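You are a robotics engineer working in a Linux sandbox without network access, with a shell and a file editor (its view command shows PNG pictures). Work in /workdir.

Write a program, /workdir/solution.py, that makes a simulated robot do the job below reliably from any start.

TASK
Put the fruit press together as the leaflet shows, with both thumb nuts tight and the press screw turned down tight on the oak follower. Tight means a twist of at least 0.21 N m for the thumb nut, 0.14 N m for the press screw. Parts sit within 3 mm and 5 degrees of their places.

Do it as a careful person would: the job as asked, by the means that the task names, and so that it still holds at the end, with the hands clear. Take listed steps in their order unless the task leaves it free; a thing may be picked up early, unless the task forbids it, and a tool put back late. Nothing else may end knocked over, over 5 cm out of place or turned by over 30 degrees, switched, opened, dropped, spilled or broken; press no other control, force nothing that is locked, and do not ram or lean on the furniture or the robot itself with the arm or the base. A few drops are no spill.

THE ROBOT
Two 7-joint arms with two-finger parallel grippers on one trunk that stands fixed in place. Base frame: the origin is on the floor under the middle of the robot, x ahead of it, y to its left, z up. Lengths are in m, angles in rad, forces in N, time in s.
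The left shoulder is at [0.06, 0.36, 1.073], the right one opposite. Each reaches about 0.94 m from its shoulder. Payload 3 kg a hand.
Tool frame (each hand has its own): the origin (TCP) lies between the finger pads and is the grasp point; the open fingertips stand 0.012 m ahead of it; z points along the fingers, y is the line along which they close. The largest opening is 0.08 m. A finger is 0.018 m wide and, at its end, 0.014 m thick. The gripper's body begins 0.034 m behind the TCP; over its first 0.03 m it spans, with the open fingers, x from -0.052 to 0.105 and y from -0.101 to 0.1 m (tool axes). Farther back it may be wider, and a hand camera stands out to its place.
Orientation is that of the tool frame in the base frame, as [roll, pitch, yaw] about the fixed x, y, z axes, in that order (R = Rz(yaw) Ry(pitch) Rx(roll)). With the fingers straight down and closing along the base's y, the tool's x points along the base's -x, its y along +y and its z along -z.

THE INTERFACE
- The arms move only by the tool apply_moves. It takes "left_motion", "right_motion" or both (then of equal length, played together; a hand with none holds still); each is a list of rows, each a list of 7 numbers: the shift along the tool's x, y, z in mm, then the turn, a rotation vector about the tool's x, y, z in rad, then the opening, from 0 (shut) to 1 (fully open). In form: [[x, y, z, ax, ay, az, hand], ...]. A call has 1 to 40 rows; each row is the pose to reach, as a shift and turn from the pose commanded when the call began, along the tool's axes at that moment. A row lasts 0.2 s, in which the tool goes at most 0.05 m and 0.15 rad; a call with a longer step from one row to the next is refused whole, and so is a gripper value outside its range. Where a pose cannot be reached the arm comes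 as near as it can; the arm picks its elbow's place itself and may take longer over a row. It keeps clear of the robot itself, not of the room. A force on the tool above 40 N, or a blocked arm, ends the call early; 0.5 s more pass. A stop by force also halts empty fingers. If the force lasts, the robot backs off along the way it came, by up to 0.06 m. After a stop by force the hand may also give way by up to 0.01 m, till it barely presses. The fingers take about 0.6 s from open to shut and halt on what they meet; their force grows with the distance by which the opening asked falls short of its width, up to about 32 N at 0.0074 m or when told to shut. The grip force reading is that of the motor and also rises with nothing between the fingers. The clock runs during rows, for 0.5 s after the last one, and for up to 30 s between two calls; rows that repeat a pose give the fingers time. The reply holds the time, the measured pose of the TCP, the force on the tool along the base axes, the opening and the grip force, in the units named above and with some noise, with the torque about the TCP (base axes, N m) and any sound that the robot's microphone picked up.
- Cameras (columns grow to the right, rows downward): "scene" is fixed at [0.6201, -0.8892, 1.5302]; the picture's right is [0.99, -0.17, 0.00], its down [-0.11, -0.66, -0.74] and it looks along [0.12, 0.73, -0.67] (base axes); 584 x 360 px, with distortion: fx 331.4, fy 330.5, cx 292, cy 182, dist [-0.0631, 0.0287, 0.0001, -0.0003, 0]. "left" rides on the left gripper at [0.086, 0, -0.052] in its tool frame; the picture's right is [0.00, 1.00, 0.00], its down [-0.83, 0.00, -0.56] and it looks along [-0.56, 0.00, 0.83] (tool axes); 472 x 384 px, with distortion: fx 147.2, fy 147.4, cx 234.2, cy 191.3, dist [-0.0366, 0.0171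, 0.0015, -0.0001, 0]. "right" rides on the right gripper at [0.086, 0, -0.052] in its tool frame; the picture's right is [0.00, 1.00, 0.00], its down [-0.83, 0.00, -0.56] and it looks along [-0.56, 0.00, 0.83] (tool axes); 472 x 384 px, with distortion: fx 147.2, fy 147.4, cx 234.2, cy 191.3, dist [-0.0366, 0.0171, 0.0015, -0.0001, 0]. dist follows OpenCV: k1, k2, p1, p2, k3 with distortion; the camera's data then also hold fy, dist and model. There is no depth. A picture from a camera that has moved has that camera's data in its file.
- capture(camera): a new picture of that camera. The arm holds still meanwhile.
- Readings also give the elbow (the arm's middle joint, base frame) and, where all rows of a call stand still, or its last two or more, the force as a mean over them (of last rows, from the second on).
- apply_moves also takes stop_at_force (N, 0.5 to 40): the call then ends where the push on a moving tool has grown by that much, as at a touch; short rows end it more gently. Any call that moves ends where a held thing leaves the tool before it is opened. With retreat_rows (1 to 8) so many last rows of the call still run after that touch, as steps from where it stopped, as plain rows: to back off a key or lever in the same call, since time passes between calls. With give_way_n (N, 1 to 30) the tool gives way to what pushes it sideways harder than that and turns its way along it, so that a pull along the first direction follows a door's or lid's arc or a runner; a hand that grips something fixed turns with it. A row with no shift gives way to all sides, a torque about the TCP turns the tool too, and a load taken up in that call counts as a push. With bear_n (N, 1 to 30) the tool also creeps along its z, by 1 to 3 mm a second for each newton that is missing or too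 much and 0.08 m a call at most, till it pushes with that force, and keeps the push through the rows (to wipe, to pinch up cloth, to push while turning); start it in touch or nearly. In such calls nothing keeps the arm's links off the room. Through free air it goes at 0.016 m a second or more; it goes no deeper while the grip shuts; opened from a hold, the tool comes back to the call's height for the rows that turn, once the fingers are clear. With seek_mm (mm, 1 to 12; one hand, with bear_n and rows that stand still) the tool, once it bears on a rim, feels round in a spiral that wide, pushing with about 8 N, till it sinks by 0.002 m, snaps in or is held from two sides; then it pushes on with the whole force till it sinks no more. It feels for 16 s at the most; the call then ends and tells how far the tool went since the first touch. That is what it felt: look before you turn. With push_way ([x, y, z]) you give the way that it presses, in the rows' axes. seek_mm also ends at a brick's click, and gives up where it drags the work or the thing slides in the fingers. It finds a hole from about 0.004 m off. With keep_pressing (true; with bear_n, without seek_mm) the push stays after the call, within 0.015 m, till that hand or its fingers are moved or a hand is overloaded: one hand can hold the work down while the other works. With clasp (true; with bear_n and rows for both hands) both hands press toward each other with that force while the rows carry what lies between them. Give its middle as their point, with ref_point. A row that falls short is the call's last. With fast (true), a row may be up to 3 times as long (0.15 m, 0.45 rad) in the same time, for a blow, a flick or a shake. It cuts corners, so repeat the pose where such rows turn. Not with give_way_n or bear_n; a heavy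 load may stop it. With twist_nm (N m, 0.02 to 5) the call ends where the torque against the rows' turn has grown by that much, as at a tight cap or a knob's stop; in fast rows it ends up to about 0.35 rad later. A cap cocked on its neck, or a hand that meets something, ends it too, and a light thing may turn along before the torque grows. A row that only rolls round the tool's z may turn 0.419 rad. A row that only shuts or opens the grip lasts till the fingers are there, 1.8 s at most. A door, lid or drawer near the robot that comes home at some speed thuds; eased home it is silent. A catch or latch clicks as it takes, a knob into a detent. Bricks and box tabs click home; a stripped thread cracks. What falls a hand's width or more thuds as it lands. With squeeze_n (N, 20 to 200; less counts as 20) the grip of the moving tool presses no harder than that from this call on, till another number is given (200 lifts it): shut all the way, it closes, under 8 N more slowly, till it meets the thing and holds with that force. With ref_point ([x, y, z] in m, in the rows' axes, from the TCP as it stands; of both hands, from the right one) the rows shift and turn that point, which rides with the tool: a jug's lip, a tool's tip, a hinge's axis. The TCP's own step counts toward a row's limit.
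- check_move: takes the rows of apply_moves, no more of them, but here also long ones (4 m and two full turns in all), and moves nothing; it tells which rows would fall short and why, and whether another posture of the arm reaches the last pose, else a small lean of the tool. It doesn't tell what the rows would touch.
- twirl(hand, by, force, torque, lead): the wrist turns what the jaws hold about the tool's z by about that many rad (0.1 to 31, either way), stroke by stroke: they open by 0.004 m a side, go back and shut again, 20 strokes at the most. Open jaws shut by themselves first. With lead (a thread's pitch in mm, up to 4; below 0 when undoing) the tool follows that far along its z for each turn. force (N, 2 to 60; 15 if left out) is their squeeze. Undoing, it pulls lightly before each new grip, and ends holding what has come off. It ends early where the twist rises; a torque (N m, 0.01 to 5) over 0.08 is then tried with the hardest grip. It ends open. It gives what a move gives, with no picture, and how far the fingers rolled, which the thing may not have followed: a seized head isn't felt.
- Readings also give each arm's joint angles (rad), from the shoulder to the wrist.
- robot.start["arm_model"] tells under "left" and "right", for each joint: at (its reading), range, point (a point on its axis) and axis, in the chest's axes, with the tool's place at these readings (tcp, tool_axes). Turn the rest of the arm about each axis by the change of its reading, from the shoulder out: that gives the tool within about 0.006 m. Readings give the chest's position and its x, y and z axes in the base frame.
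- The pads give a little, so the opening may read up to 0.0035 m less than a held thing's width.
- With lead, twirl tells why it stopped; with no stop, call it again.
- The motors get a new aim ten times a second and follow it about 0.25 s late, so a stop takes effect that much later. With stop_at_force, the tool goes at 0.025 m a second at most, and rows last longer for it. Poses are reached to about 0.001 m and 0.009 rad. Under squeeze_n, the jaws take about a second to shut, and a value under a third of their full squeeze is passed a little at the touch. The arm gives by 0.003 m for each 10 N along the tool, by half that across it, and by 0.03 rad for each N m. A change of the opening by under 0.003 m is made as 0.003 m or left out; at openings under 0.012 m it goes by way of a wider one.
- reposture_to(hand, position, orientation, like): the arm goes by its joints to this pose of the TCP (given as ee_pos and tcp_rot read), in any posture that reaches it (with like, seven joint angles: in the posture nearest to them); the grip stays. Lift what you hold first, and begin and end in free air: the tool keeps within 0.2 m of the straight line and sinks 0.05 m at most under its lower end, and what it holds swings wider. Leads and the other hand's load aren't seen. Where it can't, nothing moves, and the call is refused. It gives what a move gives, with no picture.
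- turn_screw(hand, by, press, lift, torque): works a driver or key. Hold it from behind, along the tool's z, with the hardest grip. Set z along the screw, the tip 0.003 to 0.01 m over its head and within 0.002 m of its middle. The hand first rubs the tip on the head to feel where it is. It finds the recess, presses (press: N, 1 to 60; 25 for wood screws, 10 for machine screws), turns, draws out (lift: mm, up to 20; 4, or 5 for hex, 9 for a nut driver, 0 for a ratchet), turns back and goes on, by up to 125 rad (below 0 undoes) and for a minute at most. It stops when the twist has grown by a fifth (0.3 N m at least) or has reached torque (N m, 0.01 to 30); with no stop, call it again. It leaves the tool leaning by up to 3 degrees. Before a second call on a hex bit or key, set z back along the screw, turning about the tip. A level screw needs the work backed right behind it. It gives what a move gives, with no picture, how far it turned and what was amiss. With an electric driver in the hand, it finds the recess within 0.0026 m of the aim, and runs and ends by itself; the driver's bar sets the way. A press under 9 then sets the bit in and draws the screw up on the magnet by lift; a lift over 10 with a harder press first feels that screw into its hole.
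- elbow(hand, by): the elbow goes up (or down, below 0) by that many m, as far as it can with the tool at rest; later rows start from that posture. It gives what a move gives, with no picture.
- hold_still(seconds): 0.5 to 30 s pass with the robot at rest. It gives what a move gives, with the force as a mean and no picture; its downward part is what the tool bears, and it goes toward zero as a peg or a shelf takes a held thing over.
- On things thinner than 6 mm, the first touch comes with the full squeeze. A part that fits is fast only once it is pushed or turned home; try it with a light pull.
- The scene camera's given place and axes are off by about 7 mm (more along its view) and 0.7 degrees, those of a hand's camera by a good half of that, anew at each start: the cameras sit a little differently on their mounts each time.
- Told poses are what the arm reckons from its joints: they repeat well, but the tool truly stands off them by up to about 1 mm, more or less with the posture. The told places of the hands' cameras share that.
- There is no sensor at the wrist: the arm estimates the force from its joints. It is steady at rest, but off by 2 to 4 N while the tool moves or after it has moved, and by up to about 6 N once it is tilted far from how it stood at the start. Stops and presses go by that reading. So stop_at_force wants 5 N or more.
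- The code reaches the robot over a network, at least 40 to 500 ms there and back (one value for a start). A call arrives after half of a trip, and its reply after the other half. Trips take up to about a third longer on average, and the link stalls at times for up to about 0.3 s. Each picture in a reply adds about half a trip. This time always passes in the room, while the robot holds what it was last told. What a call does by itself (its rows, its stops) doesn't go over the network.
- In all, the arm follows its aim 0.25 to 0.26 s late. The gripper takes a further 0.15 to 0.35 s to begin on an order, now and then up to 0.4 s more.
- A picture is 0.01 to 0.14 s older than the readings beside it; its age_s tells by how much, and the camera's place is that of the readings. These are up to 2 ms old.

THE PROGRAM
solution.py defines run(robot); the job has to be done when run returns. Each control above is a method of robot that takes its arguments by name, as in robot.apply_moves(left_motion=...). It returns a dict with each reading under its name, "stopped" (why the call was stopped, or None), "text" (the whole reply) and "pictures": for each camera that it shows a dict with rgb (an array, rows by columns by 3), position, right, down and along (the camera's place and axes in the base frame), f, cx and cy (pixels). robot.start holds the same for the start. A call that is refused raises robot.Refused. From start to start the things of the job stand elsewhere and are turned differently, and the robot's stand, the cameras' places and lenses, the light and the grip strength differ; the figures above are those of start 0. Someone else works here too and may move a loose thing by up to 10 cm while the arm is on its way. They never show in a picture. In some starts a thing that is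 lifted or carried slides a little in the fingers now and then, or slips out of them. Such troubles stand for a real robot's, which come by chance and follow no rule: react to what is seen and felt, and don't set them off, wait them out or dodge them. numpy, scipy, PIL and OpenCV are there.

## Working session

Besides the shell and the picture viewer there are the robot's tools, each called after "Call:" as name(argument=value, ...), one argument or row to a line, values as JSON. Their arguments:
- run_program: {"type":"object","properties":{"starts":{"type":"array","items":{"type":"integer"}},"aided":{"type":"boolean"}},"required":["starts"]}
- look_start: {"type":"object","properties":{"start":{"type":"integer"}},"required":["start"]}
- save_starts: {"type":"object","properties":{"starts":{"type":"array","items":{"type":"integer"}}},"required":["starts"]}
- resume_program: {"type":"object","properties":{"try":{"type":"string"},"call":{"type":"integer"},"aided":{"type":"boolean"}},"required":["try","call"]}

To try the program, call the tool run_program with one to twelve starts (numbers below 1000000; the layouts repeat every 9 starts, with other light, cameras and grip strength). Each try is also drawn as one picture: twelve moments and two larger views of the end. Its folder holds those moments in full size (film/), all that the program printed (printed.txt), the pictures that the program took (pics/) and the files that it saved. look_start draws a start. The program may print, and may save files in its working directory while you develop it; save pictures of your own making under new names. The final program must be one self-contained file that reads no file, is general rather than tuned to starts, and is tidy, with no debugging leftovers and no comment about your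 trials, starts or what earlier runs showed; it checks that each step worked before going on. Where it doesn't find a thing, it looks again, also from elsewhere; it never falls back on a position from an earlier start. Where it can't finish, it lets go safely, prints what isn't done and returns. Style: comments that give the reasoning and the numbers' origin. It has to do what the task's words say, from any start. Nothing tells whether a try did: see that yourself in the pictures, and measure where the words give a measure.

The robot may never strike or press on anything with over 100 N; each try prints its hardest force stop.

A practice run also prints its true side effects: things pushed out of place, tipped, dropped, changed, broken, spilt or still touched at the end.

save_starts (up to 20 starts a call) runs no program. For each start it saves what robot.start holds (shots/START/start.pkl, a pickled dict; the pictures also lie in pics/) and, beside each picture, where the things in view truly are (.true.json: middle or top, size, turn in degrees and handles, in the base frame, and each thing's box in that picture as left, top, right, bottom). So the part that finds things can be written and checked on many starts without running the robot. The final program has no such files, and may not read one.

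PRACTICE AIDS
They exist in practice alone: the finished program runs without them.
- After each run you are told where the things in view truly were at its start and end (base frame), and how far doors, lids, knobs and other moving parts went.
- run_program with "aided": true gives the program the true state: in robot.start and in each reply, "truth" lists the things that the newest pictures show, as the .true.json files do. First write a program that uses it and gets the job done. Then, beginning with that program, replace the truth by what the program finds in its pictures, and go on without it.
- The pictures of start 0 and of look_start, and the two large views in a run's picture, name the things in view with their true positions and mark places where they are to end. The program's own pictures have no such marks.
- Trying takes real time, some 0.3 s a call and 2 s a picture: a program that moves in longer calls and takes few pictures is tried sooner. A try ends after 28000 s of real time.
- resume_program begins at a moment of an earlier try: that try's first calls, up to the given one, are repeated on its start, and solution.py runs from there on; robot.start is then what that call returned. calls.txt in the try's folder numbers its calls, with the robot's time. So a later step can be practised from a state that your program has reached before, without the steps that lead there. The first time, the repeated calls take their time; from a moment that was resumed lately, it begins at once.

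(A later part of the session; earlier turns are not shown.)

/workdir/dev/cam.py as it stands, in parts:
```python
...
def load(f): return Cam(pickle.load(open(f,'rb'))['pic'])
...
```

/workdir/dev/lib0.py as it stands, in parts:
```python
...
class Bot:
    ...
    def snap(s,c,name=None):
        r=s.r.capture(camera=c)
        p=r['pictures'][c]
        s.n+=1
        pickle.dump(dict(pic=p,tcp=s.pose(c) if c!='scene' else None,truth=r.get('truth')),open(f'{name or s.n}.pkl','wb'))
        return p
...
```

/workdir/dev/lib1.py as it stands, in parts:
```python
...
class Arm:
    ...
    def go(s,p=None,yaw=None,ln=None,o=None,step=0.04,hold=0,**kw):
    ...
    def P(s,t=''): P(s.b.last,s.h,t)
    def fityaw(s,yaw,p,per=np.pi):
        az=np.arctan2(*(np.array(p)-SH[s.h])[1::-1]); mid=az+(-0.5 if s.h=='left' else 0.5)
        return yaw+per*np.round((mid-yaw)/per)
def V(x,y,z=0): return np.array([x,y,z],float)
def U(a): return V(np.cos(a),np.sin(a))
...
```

```bash
cd /workdir; cat dev/fit0.py dev/show.py dev/e5.py dev/e6.py; cat shots/0/pics/*scene*.true.json | head -120
```

```text
import sys; sys.path.insert(0,'/workdir/dev')
import numpy as np, cv2, pickle, copy
from cam import *
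from scipy.spatial.transform import Rotation as Rot
from scipy.optimize import least_squares
from scipy.ndimage import map_coordinates
def corr(c,x):
    d=copy.copy(c); d.R=Rot.from_rotvec(x[3:6]).as_matrix()@c.R; d.p=c.p+c.R.T@x[:3]; return d
def circle(cx,cy,z,r,n=40,sgn=1):
    a=np.arange(n)*2*np.pi/n; N=np.stack([np.cos(a),np.sin(a),0*a],1)
    P=np.array([cx,cy,z])+r*N
    return P,np.cross([0,0,1],N),N*sgn
def seg(A,B,N,n,m=0.12):
    A,B=np.array(A,float),np.array(B,float); t=np.linspace(m,1-m,n)[:,None]
    return A+t*(B-A),np.tile((B-A)/np.linalg.norm(B-A),(n,1)),np.tile(N,(n,1))
def cat(L): return [np.vstack(x) for x in zip(*L)]
def rect(c,yaw,a,b,na,nb,sgn=1):
    u=np.array([np.cos(yaw),np.sin(yaw),0]);v=np.array([-u[1],u[0],0]);c=np.array(c,float)
    return cat([seg(c+s*b/2*v-a/2*u,c+s*b/2*v+a/2*u,s*v*sgn,na) for s in(1,-1)]+[seg(c+s*a/2*u-b/2*v,c+s*a/2*u+b/2*v,s*u*sgn,nb,0.3) for s in(1,-1)])
def sil(cam,cx,cy,z0,z1,r,n):
    d=np.array([cx,cy])-cam.p[:2];L=np.linalg.norm(d);d/=L;o=[]
    for s in(1,-1):
        N=np.array([*(-d*r/L+s*np.array([-d[1],d[0]])*np.sqrt(1-(r/L)**2)),0])
        o.append(seg(np.array([cx,cy,z0])+r*N,np.array([cx,cy,z1])+r*N,N,n))
    return cat(o)
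def measure(c,E,rng,chan=None):
    P,T,N=E; uv=c.proj(P); t=c.proj(P+1e-4*T)-uv; t/=np.linalg.norm(t,axis=1,keepdims=True)
    n=np.stack([-t[:,1],t[:,0]],1); n*=np.sign(((c.proj(P+1e-4*N)-uv)*n).sum(1))[:,None]
    s=np.arange(-rng-1,rng+1.01,0.25)
    X=uv[:,None,None]+s[None,:,None,None]*n[:,None,None]+np.array([-1,0,1])[None,None,:,None]*t[:,None,None]
    X=X.reshape(len(P),-1,2).astype(np.float32)
    pr=cv2.remap(c.rgb.astype(np.float32),X[...,0],X[...,1],cv2.INTER_CUBIC).reshape(len(P),len(s),3,3).mean(2)
    g=pr[:,4:]-pr[:,:-4]; s=s[2:-2]
    g=g@np.array(chan,float) if chan is not None else np.linalg.norm(g,axis=2)
    k=np.argmax(g[:,1:-1],1)+1; i=np.arange(len(P)); a,b,d=g[i,k-1],g[i,k],g[i,k+1]
    off=s[k]+0.25*np.clip(0.5*(a-d)/np.minimum(a-2*b+d,-1e-6),-1,1)
    q=(P-c.p)@c.R.T
    ok=(b>8)&(b>=a)&(b>=d)&(uv[:,0]>4)&(uv[:,0]<467)&(uv[:,1]>4)&(uv[:,1]<296)&(q[:,2]>0.02)&(np.hypot(q[:,0],q[:,1])<2.1*q[:,2])
    ok&=~((uv[:,1]>222)&(abs(uv[:,0]-234)>48)&(abs(uv[:,0]-234)<90+(uv[:,1]-222)*0.9))
    return uv+off[:,None]*n,n,ok
def fit(cams,model,par,free,cal,calfree=False,rngs=(5,3,2,1.5,1.5),verbose=True):
    par=dict(par);cal=np.array(cal,float)
    for rng in rngs:
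        obs=[]
        for c in cams:
            cc=corr(c,cal); obs.append([measure(cc,E,rng,ch) for E,ch in model(par,cc)])
        def res(x):
            p=dict(par);p.update(zip(free,x)); k=x[len(free):] if calfree else cal; o=[]
            for c,ob in zip(cams,obs):
                cc=corr(c,k)
                for (E,ch),(m,n,ok) in zip(model(p,cc),ob): o.append(((cc.proj(E[0][ok])-m[ok])*n[ok]).sum(1))
            return np.concatenate(o)
        r=least_squares(res,[par[k] for k in free]+(list(cal) if calfree else []),loss='cauchy',f_scale=0.25*rng,x_scale=0.001,max_nfev=15)
        par.update(zip(free,r.x))
        if calfree: cal=r.x[len(free):]
    if verbose:
        print('n',len(r.fun),'mad',np.median(abs(r.fun)).round(3),{k:round(float(par[k]),4) for k in free}); 
        if calfree: print('cal',cal.round(4).tolist())
    return par,cal
def draw(cams,model,par,cal,out='/workdir/tmp/a.png',sc=3,size=None,cols=3):
    ims=[]
    for c in cams:
        cc=corr(c,cal); im=cv2.resize(c.rgb[:,:,::-1],None,fx=sc,fy=sc,interpolation=cv2.INTER_CUBIC); U=[]
        for E,ch in model(par,cc):
            for u in cc.proj(E[0]):
                if abs(u).max()<2000: cv2.circle(im,tuple(((u+.5)*sc*8-4).astype(int)),8,(0,255,0),-1,cv2.LINE_AA,3); U.append(u)
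        if size:
            m=(np.median(U,0)*sc).astype(int); im=cv2.getRectSubPix(im,size,(float(m[0]),float(m[1])))
        ims.append(im)
    while len(ims)%cols: ims.append(ims[0]*0)
    cv2.imwrite(out,np.vstack([np.hstack(ims[i:i+cols]) for i in range(0,len(ims),cols)]))
import sys,pickle,cv2,numpy as np
# show.py out scale cols files...
out,sc,cols=sys.argv[1],float(sys.argv[2]),int(sys.argv[3])
ims=[]
for f in sys.argv[4:]:
    crop=None
    if ':' in f: f,c=f.split(':'); crop=[int(x) for x in c.split(',')]
    im=pickle.load(open(f,'rb'))['pic']['rgb'][:,:,::-1].copy() if f.endswith('pkl') else cv2.imread(f)
    if crop: im=im[crop[1]:crop[3],crop[0]:crop[2]]
    im=cv2.resize(im,None,fx=sc,fy=sc,interpolation=cv2.INTER_CUBIC)
    cv2.putText(im,f.split('/')[-1],(5,15),0,0.5,(0,255,0),1)
    ims.append(im)
h=max(i.shape[0] for i in ims);w=max(i.shape[1] for i in ims)
ims=[cv2.copyMakeBorder(i,0,h-i.shape[0],0,w-i.shape[1],0) for i in ims]
while len(ims)%cols: ims.append(np.zeros_like(ims[0]))
cv2.imwrite(out,np.vstack([np.hstack(ims[i:i+cols]) for i in range(0,len(ims),cols)]))
def run(robot):
    b=Bot(robot); Rr=Arm(b,'right'); Ll=Arm(b,'left')
    A=V(0.7669,-0.0409)
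    Rr.go(A+Z*0.98,0,o=0); Rr.go(A+Z*0.787-V(0.038,0))
    for i in range(2): Rr.go(Rr.p-V(0.047,0),step=0.0015); Rr.P()
    Rr.go(Rr.p+V(0.03,0)); Rr.go(Rr.p+Z*0.1); Rr.go(o=1)
    c=Cam(b.snap('right','b1'))
    best=None
    p=dict(pb); hk=b.pose('right')[0]
    sc=[]
    for dx in np.arange(-0.012,0.012,0.002):
      for dy in np.arange(-0.012,0.012,0.002):
        for da in np.arange(-0.2,0.2,0.03):
            q=dict(pb,x=0.688+dx,y=-0.043+dy,yaw=pb['yaw']+da); a=q['yaw']+np.arange(11)[:,None]*2*np.pi/11+np.array([-.17,0,.17,.285])
            uv=corr(c,cr).proj(np.stack([q['x']+.0658*np.cos(a),q['y']+.0658*np.sin(a),a*0+.7885],-1)).round().astype(int)
            v=c.rgb[uv[...,1],uv[...,0],0].astype(float); sc.append((v[:,3].sum()-v[:,:3].mean(1).sum(),q))
    p=max(sc,key=lambda t:t[0])[1]
    p,_=fit([c],sock,p,['x','y','yaw'],cr,rngs=(4,2,1.5))
    A=V(p['x'],p['y']); by=p['yaw']
    Rr.go(V(Rr.p[0],Rr.p[1],1.0)); Rr.go(V(0.55,-0.4,1.05))
    # disc
    D=V(0.9103,0.4246); th=0.35; az=0.08
    Ll.go(V(0.6,0.45,1.0),o=0.5); Ll.go(D+Z*0.95-0.03*U(az),az-np.pi,th*U(az)[:2]); G=V(0,0,0.759)-0.004*U(az)
    Ll.go(D+G+Z*0.05); b.snap('left','d0'); Ll.go(D+G); Ll.go(o=0); Ll.P('disc'); Ll.go(D+G+Z*0.05); b.snap('left','d1'); Ll.P()
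    Ll.go(D+Z*0.99-0.03*U(az)); Ll.go(A+G+Z*0.23); Ll.go(A+G+Z*0.055); b.snap('left','d2'); Ll.go(A+G+Z*0.02,stop_at_force=6,step=0.003); Ll.P('disc down')
    Ll.go(o=0.5); Ll.go(A+Z*1.0); 
    for arm,cen,ra,slots,ks in[(Ll,V(0.6728,0.25),-0.1626,[(i,j) for j in(-1,1) for i in(-1,0,1)],[3,0,1,2,4,5]),(Rr,V(0.6861,-0.296),0.1106,[(-1,-1),(0,-1),(-1,1),(0,1),(1,1)],[8,10,9,7,6])]:
        for (i,j),k in zip(slots,ks):
            S=cen+i*0.052*U(ra)+j*0.031*U(ra+np.pi/2); an=by+k*2*np.pi/11; T=A+0.0658*U(an)
            y0=arm.fityaw(ra+np.pi/2,S); y1=arm.fityaw(an+np.pi/2,T)
            th=0.44 if k in(3,8) else 0
            th*=np.sign(U(y1)@U(by)); sh=-0.004*np.sign(th)
            arm.go(S+Z*0.99+sh*U(y0),y0,th*U(y0)[:2],o=0.3); arm.go(S+Z*0.844+sh*U(y0)); arm.go(o=0); arm.go(S+Z*1.06+sh*U(y0))
            arm.go(T+Z*1.06+sh*U(y1),y1,th*U(y1)[:2]); arm.go(T+Z*0.888+sh*U(y1))
            arm.go(T+Z*0.86+sh*U(y1),stop_at_force=7,step=0.003); arm.P(f'stave {k}')
            arm.go(o=0.25); arm.go(arm.p+Z*0.125)
        arm.go(A+Z*0.99,0,(0,0),o=1); b.snap(arm.h,'st'+arm.h)
        arm.go(V(0.55,np.sign(cen[1])*0.4,1.05),0,(0,0))
    print('BASE',A,by)
def run(robot):
    b=Bot(robot); Rr=Arm(b,'right'); Ll=Arm(b,'left')
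    T=robot.start['truth']; T=T['things'] if isinstance(T,dict) else T
    t=[x for x in T if x['name']=='press base'][0]; by=np.radians(t['yaw']+90); A=V(*t['centre'][:2])+0.014*U(by)
    pickle.dump(robot.start,open('start.pk','wb'))
    for a,s in((Ll,1),(Rr,-1)):
        a.go(V(0.66,0.33*s,1.05),0,step=0.05); b.snap(a.h,a.h[0]+'s0')
    for a,s in((Ll,1),(Rr,-1)):
        az=np.arctan2(*(A-SH[a.h])[1::-1])
        for k,(dy,th,back,z) in enumerate([(0,0.0,0.07,0.99),(-1.4*s,0.0,0.06,0.99),(1.2*s,0.3,0.03,0.99),(0,-0.25,0.10,1.0)]):
            a.go(A-back*U(az)+Z*z,az+dy,th*U(az)[:2],step=0.05); b.snap(a.h,a.h[0]+f'c{k}')
        a.go(V(0.79,A[1]+0.36*s,0.99),0,(0,0),step=0.05); b.snap(a.h,a.h[0]+'s1')
        a.go(V(0.70,A[1]+0.30*s,0.93),-1.57*s,(0,0),step=0.05); b.snap(a.h,a.h[0]+'s2')
        a.go(V(0.6,0.42*s,1.03),-1.0*s,step=0.05)
{"time_s": 0.0, "things": [{"name": "press base", "centre": [0.753, -0.043, 0.843], "size": [0.29, 0.235, 0.206], "yaw": -81.0, "tilt": 0, "foot_top_z": [0.74, 0.946], "box": [256, 119, 332, 220]}, {"name": "pierced drain disc", "centre": [0.91, 0.425, 0.748], "size": [0.109, 0.109, 0.017], "yaw": -96.0, "tilt": 0, "foot_top_z": [0.74, 0.757], "box": [295, 111, 319, 123]}, {"name": "basket stave", "centre": [0.627, 0.289, 0.8], "size": [0.032, 0.012, 0.105], "yaw": -99.0, "tilt": 0, "foot_top_z": [0.748, 0.853], "box": [244, 114, 249, 137]}, {"name": "basket stave", "centre": [0.616, 0.228, 0.8], "size": [0.032, 0.012, 0.105], "yaw": -99.0, "tilt": 0, "foot_top_z": [0.748, 0.853], "box": [242, 122, 248, 145]}, {"name": "basket stave", "centre": [0.678, 0.281, 0.8], "size": [0.032, 0.012, 0.105], "yaw": -99.0, "tilt": 0, "foot_top_z": [0.748, 0.853], "box": [257, 114, 262, 137]}, {"name": "basket stave", "centre": [0.668, 0.22, 0.8],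 "size": [0.032, 0.012, 0.105], "yaw": -99.0, "tilt": 0, "foot_top_z": [0.748, 0.853], "box": [256, 122, 261, 145]}, {"name": "basket stave", "centre": [0.729, 0.272, 0.8], "size": [0.032, 0.012, 0.105], "yaw": -99.0, "tilt": 0, "foot_top_z": [0.748, 0.853], "box": [270, 114, 274, 136]}, {"name": "basket stave", "centre": [0.719, 0.211, 0.8], "size": [0.032, 0.012, 0.105], "yaw": -99.0, "tilt": 0, "foot_top_z": [0.748, 0.853], "box": [269, 122, 273, 145]}, {"name": "basket stave", "centre": [0.631, -0.271, 0.8], "size": [0.032, 0.012, 0.105], "yaw": -84.0, "tilt": 0, "foot_top_z": [0.748, 0.853], "box": [257, 215, 263, 244]}, {"name": "basket stave", "centre": [0.638, -0.333, 0.8], "size": [0.032, 0.012, 0.105], "yaw": -84.0, "tilt": 0, "foot_top_z": [0.748, 0.853], "box": [261, 232, 269, 261]}, {"name": "basket stave", "centre": [0.683, -0.266, 0.8], "size": [0.032, 0.012, 0.105], "yaw": -84.0, "tilt": 0, "foot_top_z": [0.748, 0.853], "box": [274, 211, 281, 240]}, {"name": "basket stave", "centre": [0.689, -0.327, 0.8], "size": [0.032, 0.012, 0.105], "yaw": -84.0, "tilt": 0, "foot_top_z": [0.748, 0.853], "box": [279, 227, 287, 257]}, {"name": "basket stave", "centre": [0.734, -0.26, 0.8], "size": [0.032, 0.012, 0.105], "yaw": -84.0, "tilt": 0, "foot_top_z": [0.748, 0.853], "box": [292, 208, 299, 236]}, {"name": "black hoop", "centre": [0.88, 0.216, 0.75], "size": [0.157, 0.155, 0.021], "yaw": -91.0, "tilt": 0, "foot_top_z": [0.74, 0.761], "box": [291, 129, 329, 155]}, {"name": "oak follower", "centre": [0.87, -0.297, 0.799], "size": [0.116, 0.116, 0.118], "yaw": -83.0, "tilt": 0, "foot_top_z": [0.74, 0.858], "box": [322, 211, 362, 256]}, {"name": "red crossbar", "centre": [0.838, -0.424, 0.753], "size": [0.286, 0.034, 0.026], "yaw": 0.0, "tilt": 0, "foot_top_z": [0.74,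 0.766], "box": [290, 262, 396, 292]}]}
```

View /workdir/start0/pics/000_scene.png

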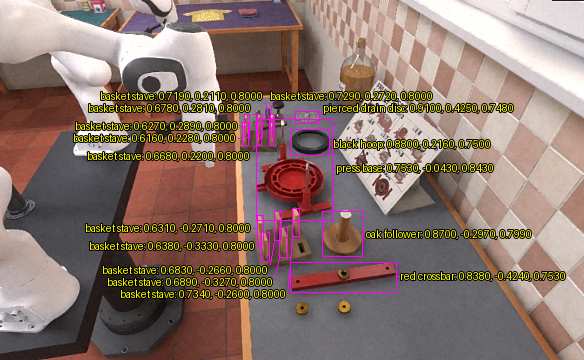

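```bash
cd /workdir; python dev/show.py tmp/a.png 1.3 3 runs/011_start{1,2,3,4,5,6,7,8,9}/ls0.pkl:0,0,472,300; python dev/show.py tmp/b.png 1.3 3 runs/011_start{1,2,3,4,5,6,7,8,9}/rs0.pkl:0,0,472,300
```

```text
(no output)
```

View /workdir/tmp/a.png

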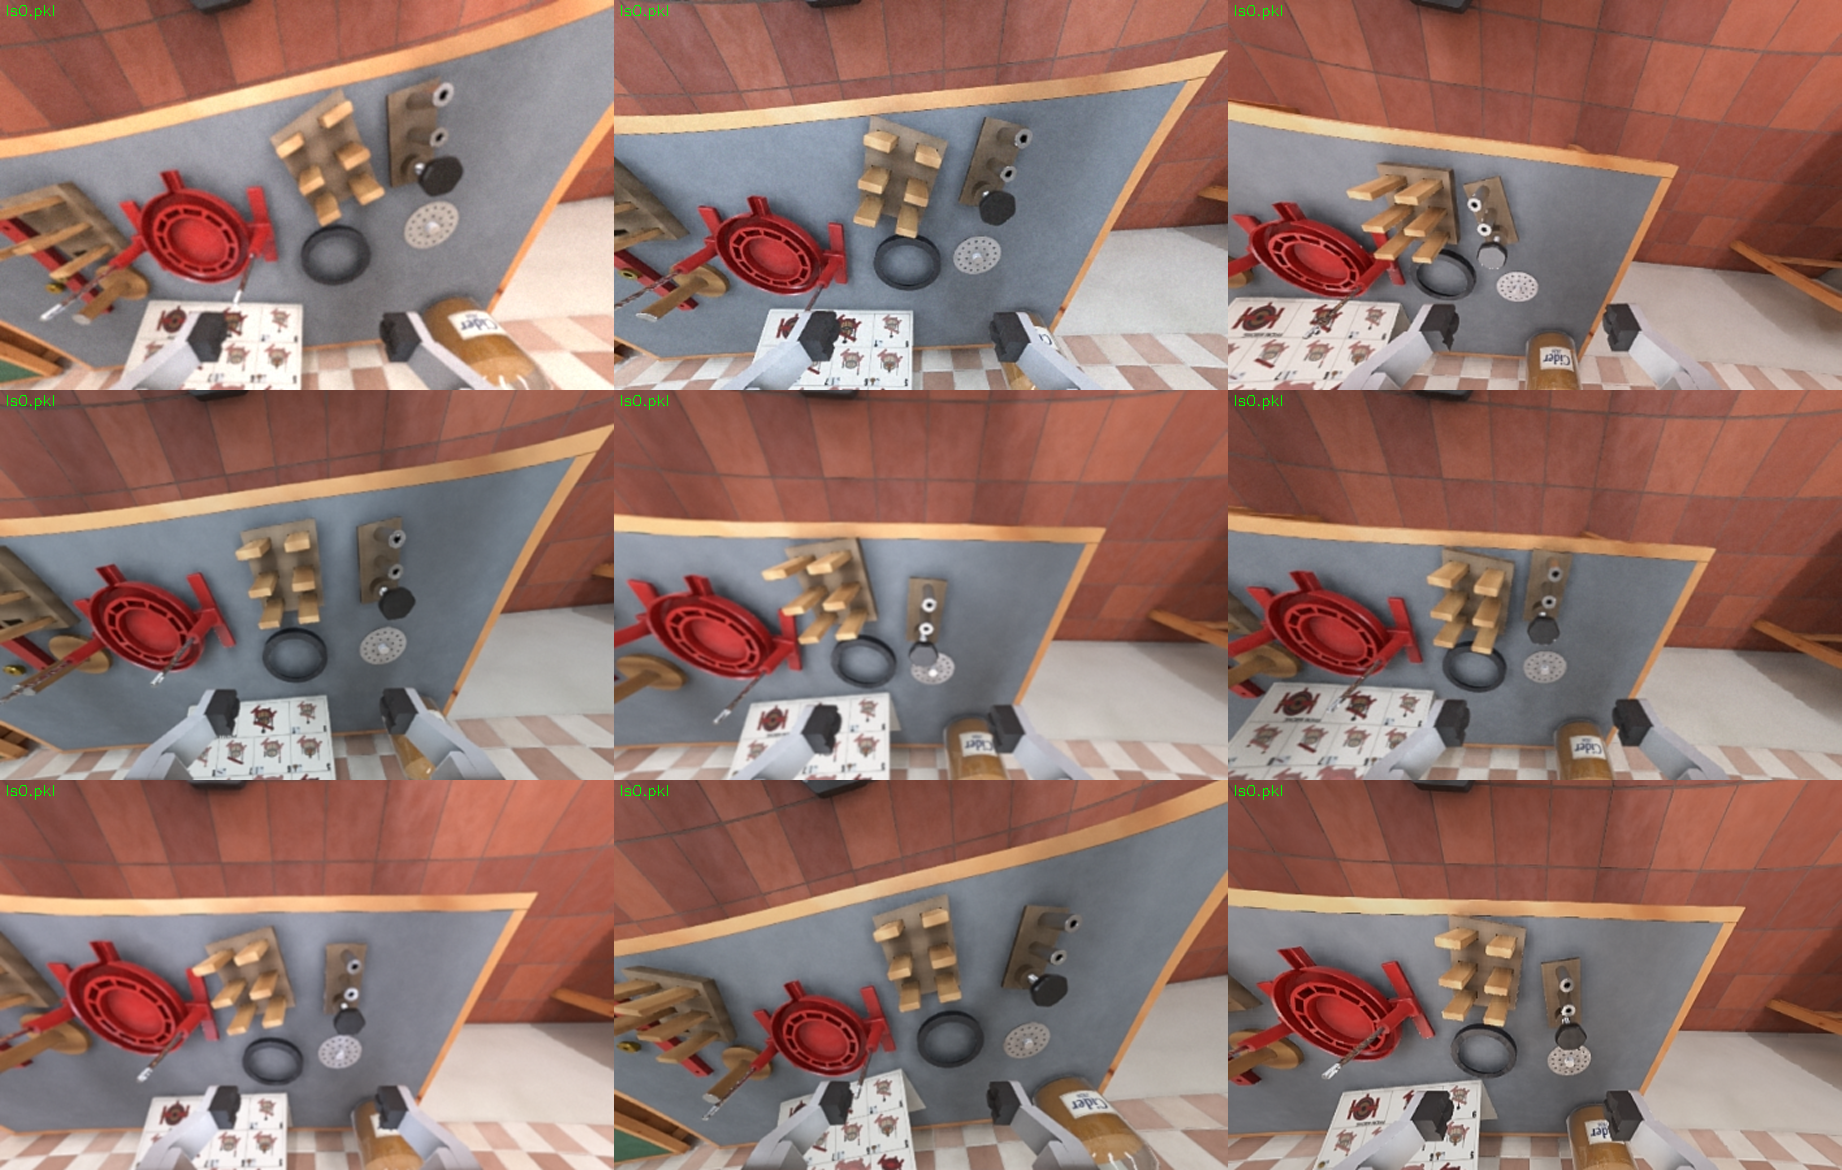

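View /workdir/tmp/b.png

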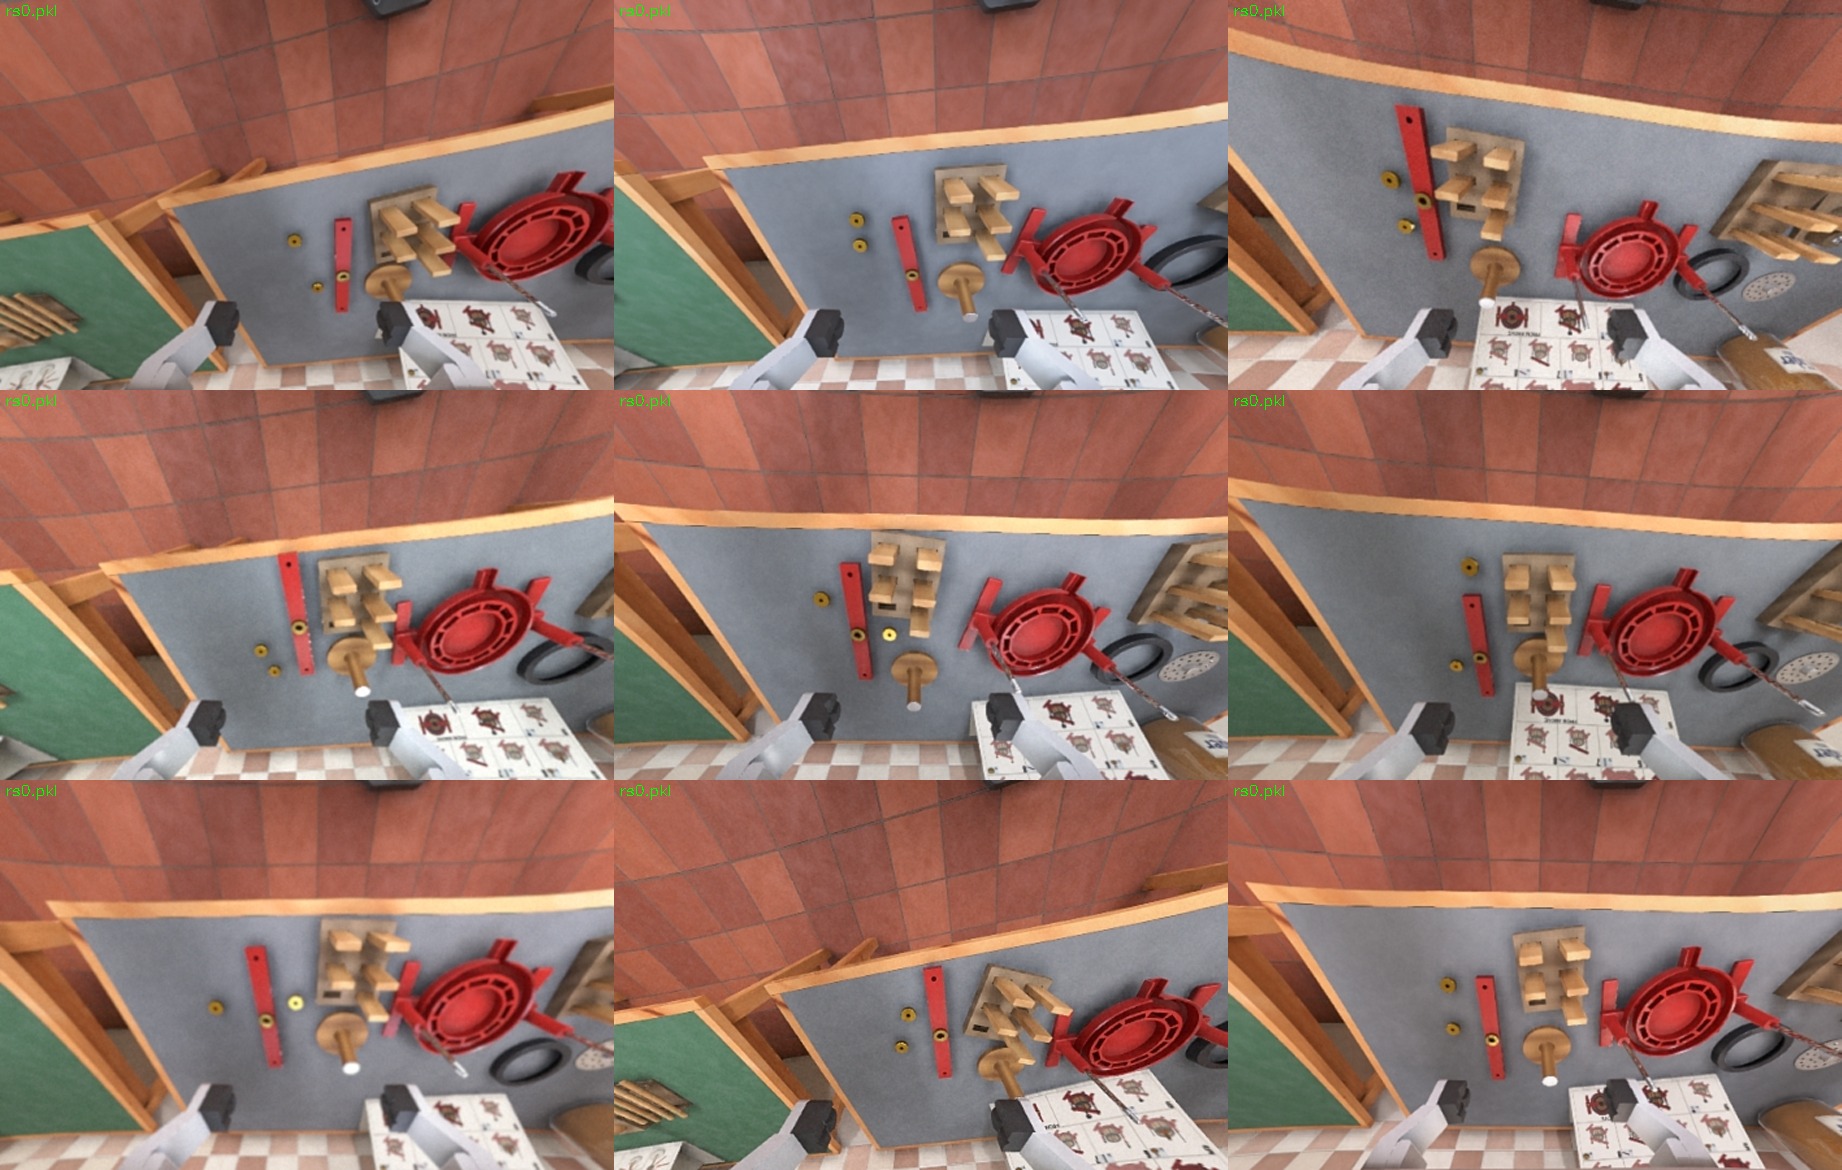

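```bash
cd /workdir; sed -e 's/\[3,0,1,2,4,5\]/[3,1,2,4,5,6]/; s/\[8,10,9,7,6\]/[8,0,10,9,7]/; s/Rr.p-V(0.047,0)/Rr.p-V(0.052,0)/; s/x=0.688+dx/x=0.678+dx/' dev/e5.py > dev/e7.py; cat dev/lib0.py dev/lib1.py dev/e7.py > solution.py; cat runs/010_start0/printed.txt | head -50; python - <<'E'
import pickle,numpy as np
for k in range(1,10):
    s=pickle.load(open(f'runs/011_start{k}/start.pk','rb'))
    print(k,np.round(s['left_ee_pos'],2),np.round(s['right_ee_pos'],2),np.round(s['left_tcp_rot'],2),np.round(s['right_tcp_rot'],2),s['chest position'])
print(s.keys())
E
```

```text
OFF [ 0.682 -0.041  0.787] [ 0.0095 -0.0037  0.0002] 0.616
 11.1 [0.6914, -0.0446, 0.7872] [3.14, 0.01, 3.131] [27.2, -0.1, -7.9] [0.21, -0.05, -0.01] 0.0 25.3 
OFF [ 0.635 -0.041  0.787] [ 0.0108 -0.0047  0.0005] 0.575
 18.1 [0.6457, -0.0456, 0.7875] [3.14, 0.01, 3.13] [27.8, -2.2, -7.1] [0.12, 0.04, 0.03] 0.0 25.2 
n 154 mad 0.076 {'x': 0.6913, 'y': -0.0442, 'yaw': 0.1992}
disc 39.8 [0.9067, 0.4255, 0.759] [3.14, -0.354, 0.085] [-0.3, 1.5, 0.9] [-0.24, 0.04, 0.02] 0.0208 31.9 
 40.8 [0.9062, 0.4251, 0.8088] [3.14, -0.352, 0.085] [0.1, 2.2, -0.8] [-0.27, -0.05, -0.02] 0.0208 31.4 
disc down 51.0 [0.6883, -0.0446, 0.7888] [-3.142, -0.347, 0.076] [-0.6, 1.9, 0.2] [-0.26, 0.08, 0.01] 0.0208 32.2 stopped in row 11 (left hand): the force on the tool changed by as much as was asked; the 
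stave 3 71.4 [0.6658, 0.0168, 0.8655] [-3.141, 0.439, -2.801] [-0.2, 0.9, 2.4] [-0.17, 0.07, -0.05] 0.0119 32.1 stopped in row 10 (left hand): the force on the tool changed by as much as was asked; the 
OFF [ 0.756 -0.031  1.06 ] [-0.008   0.0233 -0.0004] 0.736
OFF [ 0.756 -0.031  0.888] [-0.0081  0.0229  0.0001] 0.711
stave 0 88.7 [0.748, -0.0077, 0.8836] [-3.14, 0.003, 1.74] [-0.2, 1.8, 1.9] [-0.25, -0.05, 0.2] 0.0119 31.6 stopped in row 5 (left hand): the force on the tool changed by as much as was asked; the c
OFF [ 0.756 -0.031  0.884] [-0.0079  0.0235  0.    ] 0.71
OFF [ 0.756 -0.031  1.009] [-0.008   0.0231 -0.0004] 0.724
OFF [0.719 0.211 0.99 ] [-0.0007  0.0236  0.0001] 0.601
OFF [0.719 0.211 0.844] [0.     0.0232 0.0001] 0.588
OFF [0.719 0.211 0.844] [ 0.0002  0.0235 -0.0002] 0.588
OFF [0.719 0.211 1.06 ] [-0.0006  0.0247  0.    ] 0.619
OFF [0.738 0.002 1.06 ] [-0.0065  0.0238  0.0004] 0.706
STOP stopped in row 5 (left hand): the force on the tool passed its limit at 53 N (the readings are from after the stop); the commanded pose is now the measured one
stave 1 103.2 [0.7311, 0.0254, 0.8896] [3.136, -0.009, 2.307] [-0.7, 0.5, 2.0] [-0.29, -0.01, 0.02] 0.0116 31.9 stopped in row 2 (left hand): the force on the tool changed by as much as was asked; the c
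OFF [0.706 0.02  1.06 ] [0.0017 0.0013 0.0003] 0.671
OFF [0.706 0.02  0.888] [0.0011 0.0001 0.0064] 0.643
stave 2 119.3 [0.7081, 0.0198, 0.8946] [-3.136, -0.005, 2.915] [0.4, 2.3, 2.5] [-0.25, 0.04, 0.25] 0.0119 31.5 stopped in row 3 (left hand): the force on the tool changed by as much as was asked; the c
OFF [0.678 0.281 1.06 ] [ 0.0013  0.0006 -0.0016] 0.569
stave 4 137.4 [0.6399, -0.0047, 0.8646] [3.142, 0.005, 0.915] [-0.9, 1.2, 2.2] [0.0, -0.01, 0.14] 0.0119 31.3 stopped in row 10 (left hand): the force on the tool changed by as much as was asked; the 
OFF [0.729 0.272 0.844] [ 0.0005 -0.0008 -0.0018] 0.587
stave 5 154.0 [0.6261, -0.0392, 0.8643] [-3.138, 0.005, 1.482] [-0.4, 2.4, 2.7] [-0.23, 0.01, 0.18] 0.0119 32.1 stopped in row 10 (left hand): the force on the tool changed by as much as was asked; the 
stave 8 180.1 [0.6915, -0.1098, 0.8658] [-3.14, 0.44, -3.084] [2.4, -1.5, -0.3] [0.22, 0.18, 0.24] 0.0119 32.4 stopped in row 10 (right hand): the force on the tool changed by as much as was asked; the
stave 10 196.9 [0.7523, -0.0667, 0.8828] [3.141, -0.018, -1.942] [2.7, 2.3, 1.1] [-0.14, 0.16, 0.1] 0.0119 32.2 stopped in row 5 (right hand): the force on the tool changed by as much as was asked; the 
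OFF [ 0.753 -0.068  0.883] [-0.0006  0.0017  0.001 ] 0.664
stave 9 212.7 [0.7304, -0.0971, 0.8667] [-3.14, -0.007, -2.512] [1.8, -0.7, -0.4] [0.1, 0.12, 0.27] 0.0119 32.1 stopped in row 10 (right hand): the force on the tool changed by as much as was asked; the
OFF [ 0.659 -0.101  0.888] [ 0.0008 -0.0014  0.0042] 0.565
stave 7 232.3 [0.6589, -0.1011, 0.8663] [-3.14, -0.003, 2.627] [-0.1, 0.4, 0.2] [0.0, -0.18, 0.17] 0.0119 31.8 stopped in row 10 (right hand): the force on the tool changed by as much as was asked; the
stave 6 249.8 [0.6331, -0.0744, 0.8652] [3.14, 0.0, -1.09] [1.0, 0.7, 0.4] [-0.02, -0.01, 0.24] 0.0119 32.3 stopped in row 10 (right hand): the force on the tool changed by as much as was asked; the
BASE [ 0.69126378 -0.04418008  0.        ] 0.19920855474172855
1 [0.45 0.35 1.09] [ 0.6  -0.12  1.1 ] [-3.14  0.   -3.14] [ 3.14  0.   -3.14] [-0.0002, -0.0001, 1.0728]
2 [0.44 0.33 1.  ] [ 0.55 -0.18  1.01] [-3.14  0.    3.14] [ 3.14  0.   -3.14] [-0.0001, -0.0001, 1.073]
3 [0.62 0.21 1.07] [ 0.54 -0.24  1.02] [3.14 0.   3.14] [-3.14  0.    3.14] [-0.0003, -0.0001, 1.0728]
4 [0.56 0.31 1.05] [ 0.63 -0.17  1.03] [ 3.14  0.   -3.14] [-3.14  0.    3.14] [0.0001, 0.0001, 1.073]
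5 [0.64 0.26 1.06] [ 0.65 -0.2   1.05] [ 3.14  0.   -3.14] [-3.14  0.    3.14] [0.0, -0.0, 1.0732]
6 [0.54 0.27 1.04] [ 0.67 -0.19  1.08] [-3.14  0.    3.14] [-3.14  0.   -3.14] [0.0001, 0.0, 1.0729]
7 [0.49 0.32 1.11] [ 0.65 -0.12  1.03] [-3.14  0.    3.14] [3.14 0.   3.14] [-0.0, -0.0, 1.0731]
8 [0.51 0.33 1.07] [ 0.6  -0.04  1.1 ] [-3.14  0.    3.14] [-3.14  0.    3.14] [0.0, -0.0, 1.0732]
9 [0.59 0.26 1.08] [ 0.55 -0.2   1.06] [-3.14  0.   -3.14] [3.14 0.   3.14] [0.0001, 0.0, 1.0731]
dict_keys(['stopped', 'text', 'time', 'left_ee_pos', 'left_tcp_rot', 'left_wrist_force', 'left_ft_torque', 'left_gripper_width', 'left_finger_force', 'left_joint angles', 'left_elbow', 'right_ee_pos', 'right_tcp_rot', 'right_wrist_force', 'right_ft_torque', 'right_gripper_width', 'right_finger_force', 'right_joint angles', 'right_elbow', 'chest position', 'chest axes', 'truth', 'pictures', 'arm_model'])
```

Call:
run_program(
  starts=[0],
)

```text
start 0: the program ran to its end; ended at 259 s after 131 calls; force stops 0; side effects: none; picture: runs/012_start0/film.png
truly, at the start (base frame, m): press base middle [0.753, -0.043, 0.843], turned -81.0 degrees; pierced drain disc middle [0.91, 0.425, 0.748], turned -96.0 degrees; basket stave middle [0.627, 0.289, 0.8], turned -99.0 degrees; basket stave middle [0.616, 0.228, 0.8], turned -99.0 degrees; basket stave middle [0.678, 0.281, 0.8], turned -99.0 degrees; basket stave middle [0.668, 0.22, 0.8], turned -99.0 degrees; basket stave middle [0.729, 0.272, 0.8], turned -99.0 degrees; basket stave middle [0.719, 0.211, 0.8], turned -99.0 degrees; basket stave middle [0.631, -0.271, 0.8], turned -84.0 degrees; basket stave middle [0.638, -0.333, 0.8], turned -84.0 degrees; basket stave middle [0.683, -0.266, 0.8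], turned -84.0 degrees; basket stave middle [0.689, -0.327, 0.8], turned -84.0 degrees; basket stave middle [0.734, -0.26, 0.8], turned -84.0 degrees; black hoop middle [0.88, 0.216, 0.75], turned -91.0 degrees; oak follower middle [0.87, -0.297, 0.799], turned -83.0 degrees; red crossbar middle [0.838, -0.424, 0.753], turned 0.0 degrees
truly, at the end (base frame, m): press base middle [0.668, -0.047, 0.843], turned -79.0 degrees; pierced drain disc middle [0.684, -0.043, 0.778], turned -98.0 degrees; basket stave middle [0.63, -0.004, 0.822], turned -128.0 degrees; basket stave middle [0.66, 0.018, 0.822], turned 20.0 degrees; basket stave middle [0.617, -0.038, 0.822], turned -95.0 degrees; basket stave middle [0.667, 0.22, 0.8], turned -99.0 degrees; basket stave middle [0.624, -0.075, 0.822], turned -62.0 degrees; basket stave middle [0.697, 0.02, 0.822], turned -13.0 degrees; basket stave middle [0.744, -0.068, 0.822], turned -111.0 degrees; basket stave middle [0.687, -0.11, 0.823], turned -177.0 degrees; basket stave middle [0.721, -0.098, 0.822], turned -144.0 degrees; basket stave middle [0.747, -0.032, 0.822], turned -79.0 degrees; basket stave middle [0.654, -0.114, 0.836], turned 153.0 degrees; black hoop middle [0.88, 0.216, 0.75], turned -91.0 degrees; oak follower middle [0.87, -0.297, 0.799], turned -83.0 degrees; red crossbar middle [0.838, -0.424, 0.753], turned 0.0 degrees
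): the force on the tool changed by as much as was asked; the 
stave 3 73.9 [0.6572, 0.0165, 0.8816] [-3.142, 0.438, -2.799] [-0.6, 0.9, 2.0] [-0.09, 0.2, 0.13] 0.0119 31.6 stopped in row 5 (left hand): the force on the tool changed by as much as was asked; the c
STOP stopped in row 5 (left hand): the held thing left the tool; the commanded pose is now the measured one
stave 1 90.2 [0.7294, 0.0019, 0.8873] [-3.138, -0.007, 2.34] [1.0, 2.4, 0.3] [-0.16, 0.23, -0.06] 0.0 24.8 stopped in row 3 (left hand): the force on the tool changed by as much as was asked; the c
stave 2 107.1 [0.6978, 0.0198, 0.8654] [-3.141, 0.0, 2.915] [0.0, 0.4, 1.6] [-0.15, 0.05, 0.13] 0.0119 31.7 stopped in row 10 (left hand): the force on the tool changed by as much as was asked; the 
stave 4 124.1 [0.6297, -0.0047, 0.8658] [3.14, -0.002, 0.914] [-0.2, 3.1, 2.6] [-0.26, 0.07, 0.25] 0.0119 31.9 stopped in row 10 (left hand): the force on the tool changed by as much as was asked; the 
stave 5 140.7 [0.6164, -0.0388, 0.8653] [3.138, 0.002, 1.482] [-0.2, 1.0, 1.9] [-0.3, 0.1, 0.27] 0.0119 32.2 stopped in row 10 (left hand): the force on the tool changed by as much as was asked; the 
stave 6 157.8 [0.624, -0.0754, 0.8653] [-3.142, 0.0, 2.056] [0.0, 1.0, 1.2] [-0.22, -0.03, 0.13] 0.0119 32.3 stopped in row 10 (left hand): the force on the tool changed by as much as was asked; the 
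stave 8 183.3 [0.6818, -0.1097, 0.8658] [-3.138, 0.441, -3.081] [2.9, 0.5, -0.9] [-0.08, 0.07, 0.18] 0.0119 32.3 stopped in row 10 (right hand): the force on the tool changed by as much as was asked; the
stave 0 201.9 [0.7469, -0.0306, 0.8657] [3.138, 0.002, -1.372] [0.2, 0.9, 0.8] [0.16, -0.06, 0.27] 0.0119 32.1 stopped in row 10 (right hand): the force on the tool changed by as much as was asked; the
stave 10 217.4 [0.743, -0.0668, 0.8847] [-3.14, -0.009, -1.943] [2.4, 1.9, 2.0] [-0.11, 0.11, 0.14] 0.0119 31.5 stopped in row 4 (right hand): the force on the tool changed by as much as was asked; the 
stave 9 233.3 [0.7214, -0.0967, 0.8661] [-3.14, -0.002, -2.51] [1.6, -0.5, -0.2] [0.0, -0.02, 0.14] 0.0119 32.5 stopped in row 10 (right hand): the force on the tool changed by as much as was asked; the
stave 7 250.6 [0.6494, -0.1, 0.8839] [3.138, -0.002, 2.625] [0.8, -0.2, 1.0] [0.02, -0.08, 0.25] 0.0119 32.1 stopped in row 4 (right hand): the force on the tool changed by as much as was asked; the 
OFF [ 0.55 -0.4   1.05] [-0.0002  0.0021 -0.0001] 0.444
BASE [ 0.68245047 -0.04414333  0.        ] 0.199431799590205
```

```bash
cd /workdir; cat runs/012_start0/printed.txt | cut -c1-200 | head -14; sed -n 30,48p runs/012_start0/calls.txt | cut -c1-260; tail -22 runs/012_start0/calls.txt | cut -c1-200; python dev/show.py tmp/a.png 2.5 2 runs/012_start0/stleft.pkl:100,50,372,300 runs/012_start0/stright.pkl:100,50,372,300
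```

```text
OFF [ 0.677 -0.041  0.787] [ 0.0092 -0.004   0.0006] 0.612
 11.7 [0.6861, -0.0449, 0.7876] [3.14, 0.009, 3.133] [26.6, -1.4, -7.7] [0.16, -0.07, 0.03] 0.0 25.3 
OFF [ 0.625 -0.041  0.787] [ 0.0119 -0.0048  0.0008] 0.566
 19.3 [0.6368, -0.0457, 0.7878] [3.138, 0.01, 3.131] [29.5, -0.8, -6.9] [0.11, -0.04, 0.03] 0.0 25.2 
n 154 mad 0.068 {'x': 0.6825, 'y': -0.0441, 'yaw': 0.1994}
OFF [0.906 0.424 0.809] [0.001  0.0011 0.0014] 0.702
OFF [0.906 0.424 0.759] [0.0002 0.0015 0.0014] 0.711
disc 43.6 [0.9076, 0.4255, 0.7594] [3.138, -0.349, 0.086] [-0.6, 1.2, 1.9] [-0.26, 0.16, 0.02] 0.0208 32.0 
 44.6 [0.9064, 0.425, 0.8079] [3.138, -0.347, 0.086] [-0.1, 1.3, -0.1] [-0.18, 0.14, 0.0] 0.0208 31.9 
disc down 54.5 [0.6799, -0.0438, 0.7904] [3.14, -0.351, 0.079] [0.0, 1.5, 1.6] [-0.08, 0.18, 0.03] 0.0208 31.9 stopped in row 10 (left hand): the force on the tool changed by as much as was asked; the
stave 3 73.9 [0.6572, 0.0165, 0.8816] [-3.142, 0.438, -2.799] [-0.6, 0.9, 2.0] [-0.09, 0.2, 0.13] 0.0119 31.6 stopped in row 5 (left hand): the force on the tool changed by as much as was asked; the c
STOP stopped in row 5 (left hand): the held thing left the tool; the commanded pose is now the measured one
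stave 1 90.2 [0.7294, 0.0019, 0.8873] [-3.138, -0.007, 2.34] [1.0, 2.4, 0.3] [-0.16, 0.23, -0.06] 0.0 24.8 stopped in row 3 (left hand): the force on the tool changed by as much as was asked; the c
stave 2 107.1 [0.6978, 0.0198, 0.8654] [-3.141, 0.0, 2.915] [0.0, 0.4, 1.6] [-0.15, 0.05, 0.13] 0.0119 31.7 stopped in row 10 (left hand): the force on the tool changed by as much as was asked; the 
30 65.8 s apply_moves
31 70.7 s apply_moves
32 72.3 s apply_moves
33 73.9 s apply_moves
34 75.2 s apply_moves
35 76.7 s apply_moves
36 80.9 s apply_moves
37 82.4 s apply_moves
38 83.6 s apply_moves
39 85.1 s apply_moves
40 87.3 s apply_moves
41 88.9 s apply_moves
42 90.2 s apply_moves
43 91.5 s apply_moves
44 92.9 s apply_moves
45 95.1 s apply_moves
46 96.7 s apply_moves
47 98.0 s apply_moves
48 99.8 s apply_moves
110 220.1 s apply_moves
111 221.9 s apply_moves
112 223.4 s apply_moves
113 224.7 s apply_moves
114 226.5 s apply_moves
115 228.8 s apply_moves
116 230.4 s apply_moves
117 233.3 s apply_moves
118 235.1 s apply_moves
119 236.6 s apply_moves
120 239.0 s apply_moves
121 240.4 s apply_moves
122 241.7 s apply_moves
123 243.6 s apply_moves
124 247.4 s apply_moves
125 249.1 s apply_moves
126 250.6 s apply_moves
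127 252.1 s apply_moves
128 253.6 s apply_moves
129 255.0 s apply_moves
130 255.2 s capture
131 258.7 s apply_moves
```

View /workdir/tmp/a.png

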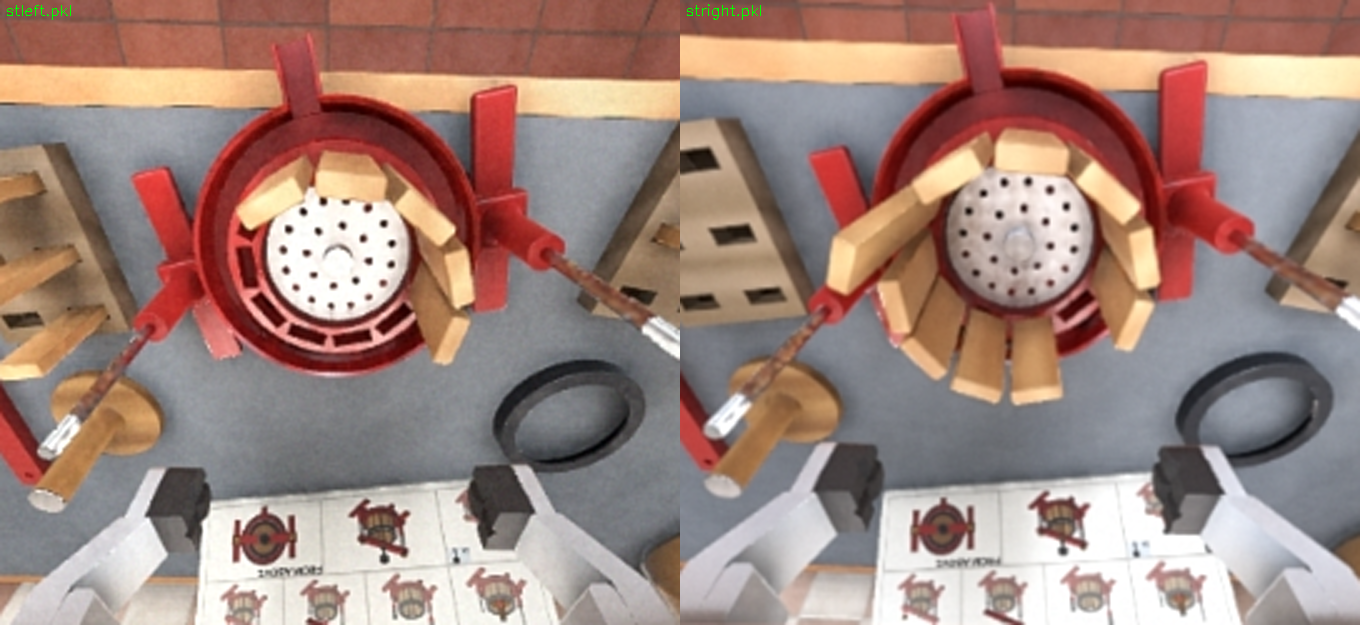

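```bash
cd /workdir; cat > dev/e8.py <<'E'
def run(robot):
    b=Bot(robot); Rr=Arm(b,'right'); Ll=Arm(b,'left'); Rr.o=0
    A=V(0.68245,-0.04414); by=0.19943
    b.snap('right','s7')
    r=Rr.go(bear_n=10,seek_mm=4,hold=2); Rr.P('seek'); print(r['text'][-600:])
    b.snap('right','s7b')
    Rr.go(o=0.25); Rr.go(Rr.p+Z*0.125); Rr.go(V(0.55,-0.4,1.05),0,(0,0),o=1)
    arm=Ll; ra=-0.1626; S=V(0.667,0.2195); an=by+2*np.pi/11; T=A+0.0658*U(an)
    y0=arm.fityaw(ra+np.pi/2,S); y1=arm.fityaw(an+np.pi/2,T)
    arm.go(S+Z*0.99,y0,(0,0),o=0.3); arm.go(S+Z*0.88); b.snap('left','s1a'); arm.go(S+Z*0.844); arm.go(o=0); b.snap('left','s1b'); arm.go(S+Z*0.88,step=0.01); arm.go(S+Z*1.06); b.snap('left','s1c')
    arm.go(T+Z*1.06,y1); arm.go(T+Z*0.98); b.snap('left','s1d'); arm.go(T+Z*0.888,step=0.015); b.snap('left','s1e')
    r=arm.go(bear_n=10,seek_mm=4,hold=2); arm.P('seek'); print(r['text'][-600:])
    arm.go(o=0.25); arm.go(arm.p+Z*0.125); arm.go(A+Z*0.99,0,(0,0),o=1); b.snap('left','st')
    H=V(0.8804,0.2157)
    arm.go(H+Z*0.93-V(0.09,0),0,(0,0)); b.snap('left','h0')
    arm.go(H+Z*0.93-V(0.09,0),-2.0,(0,0)); b.snap('left','h1')
    arm.go(H+Z*0.93-V(0.09,0),-3.3,(0,0)); b.snap('left','h2')
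    arm.go(H+Z*0.93-V(0.09,0),-1.75,(0,0))
E
cat dev/lib0.py dev/lib1.py dev/e8.py > solution.py
```

```text
(no output)
```

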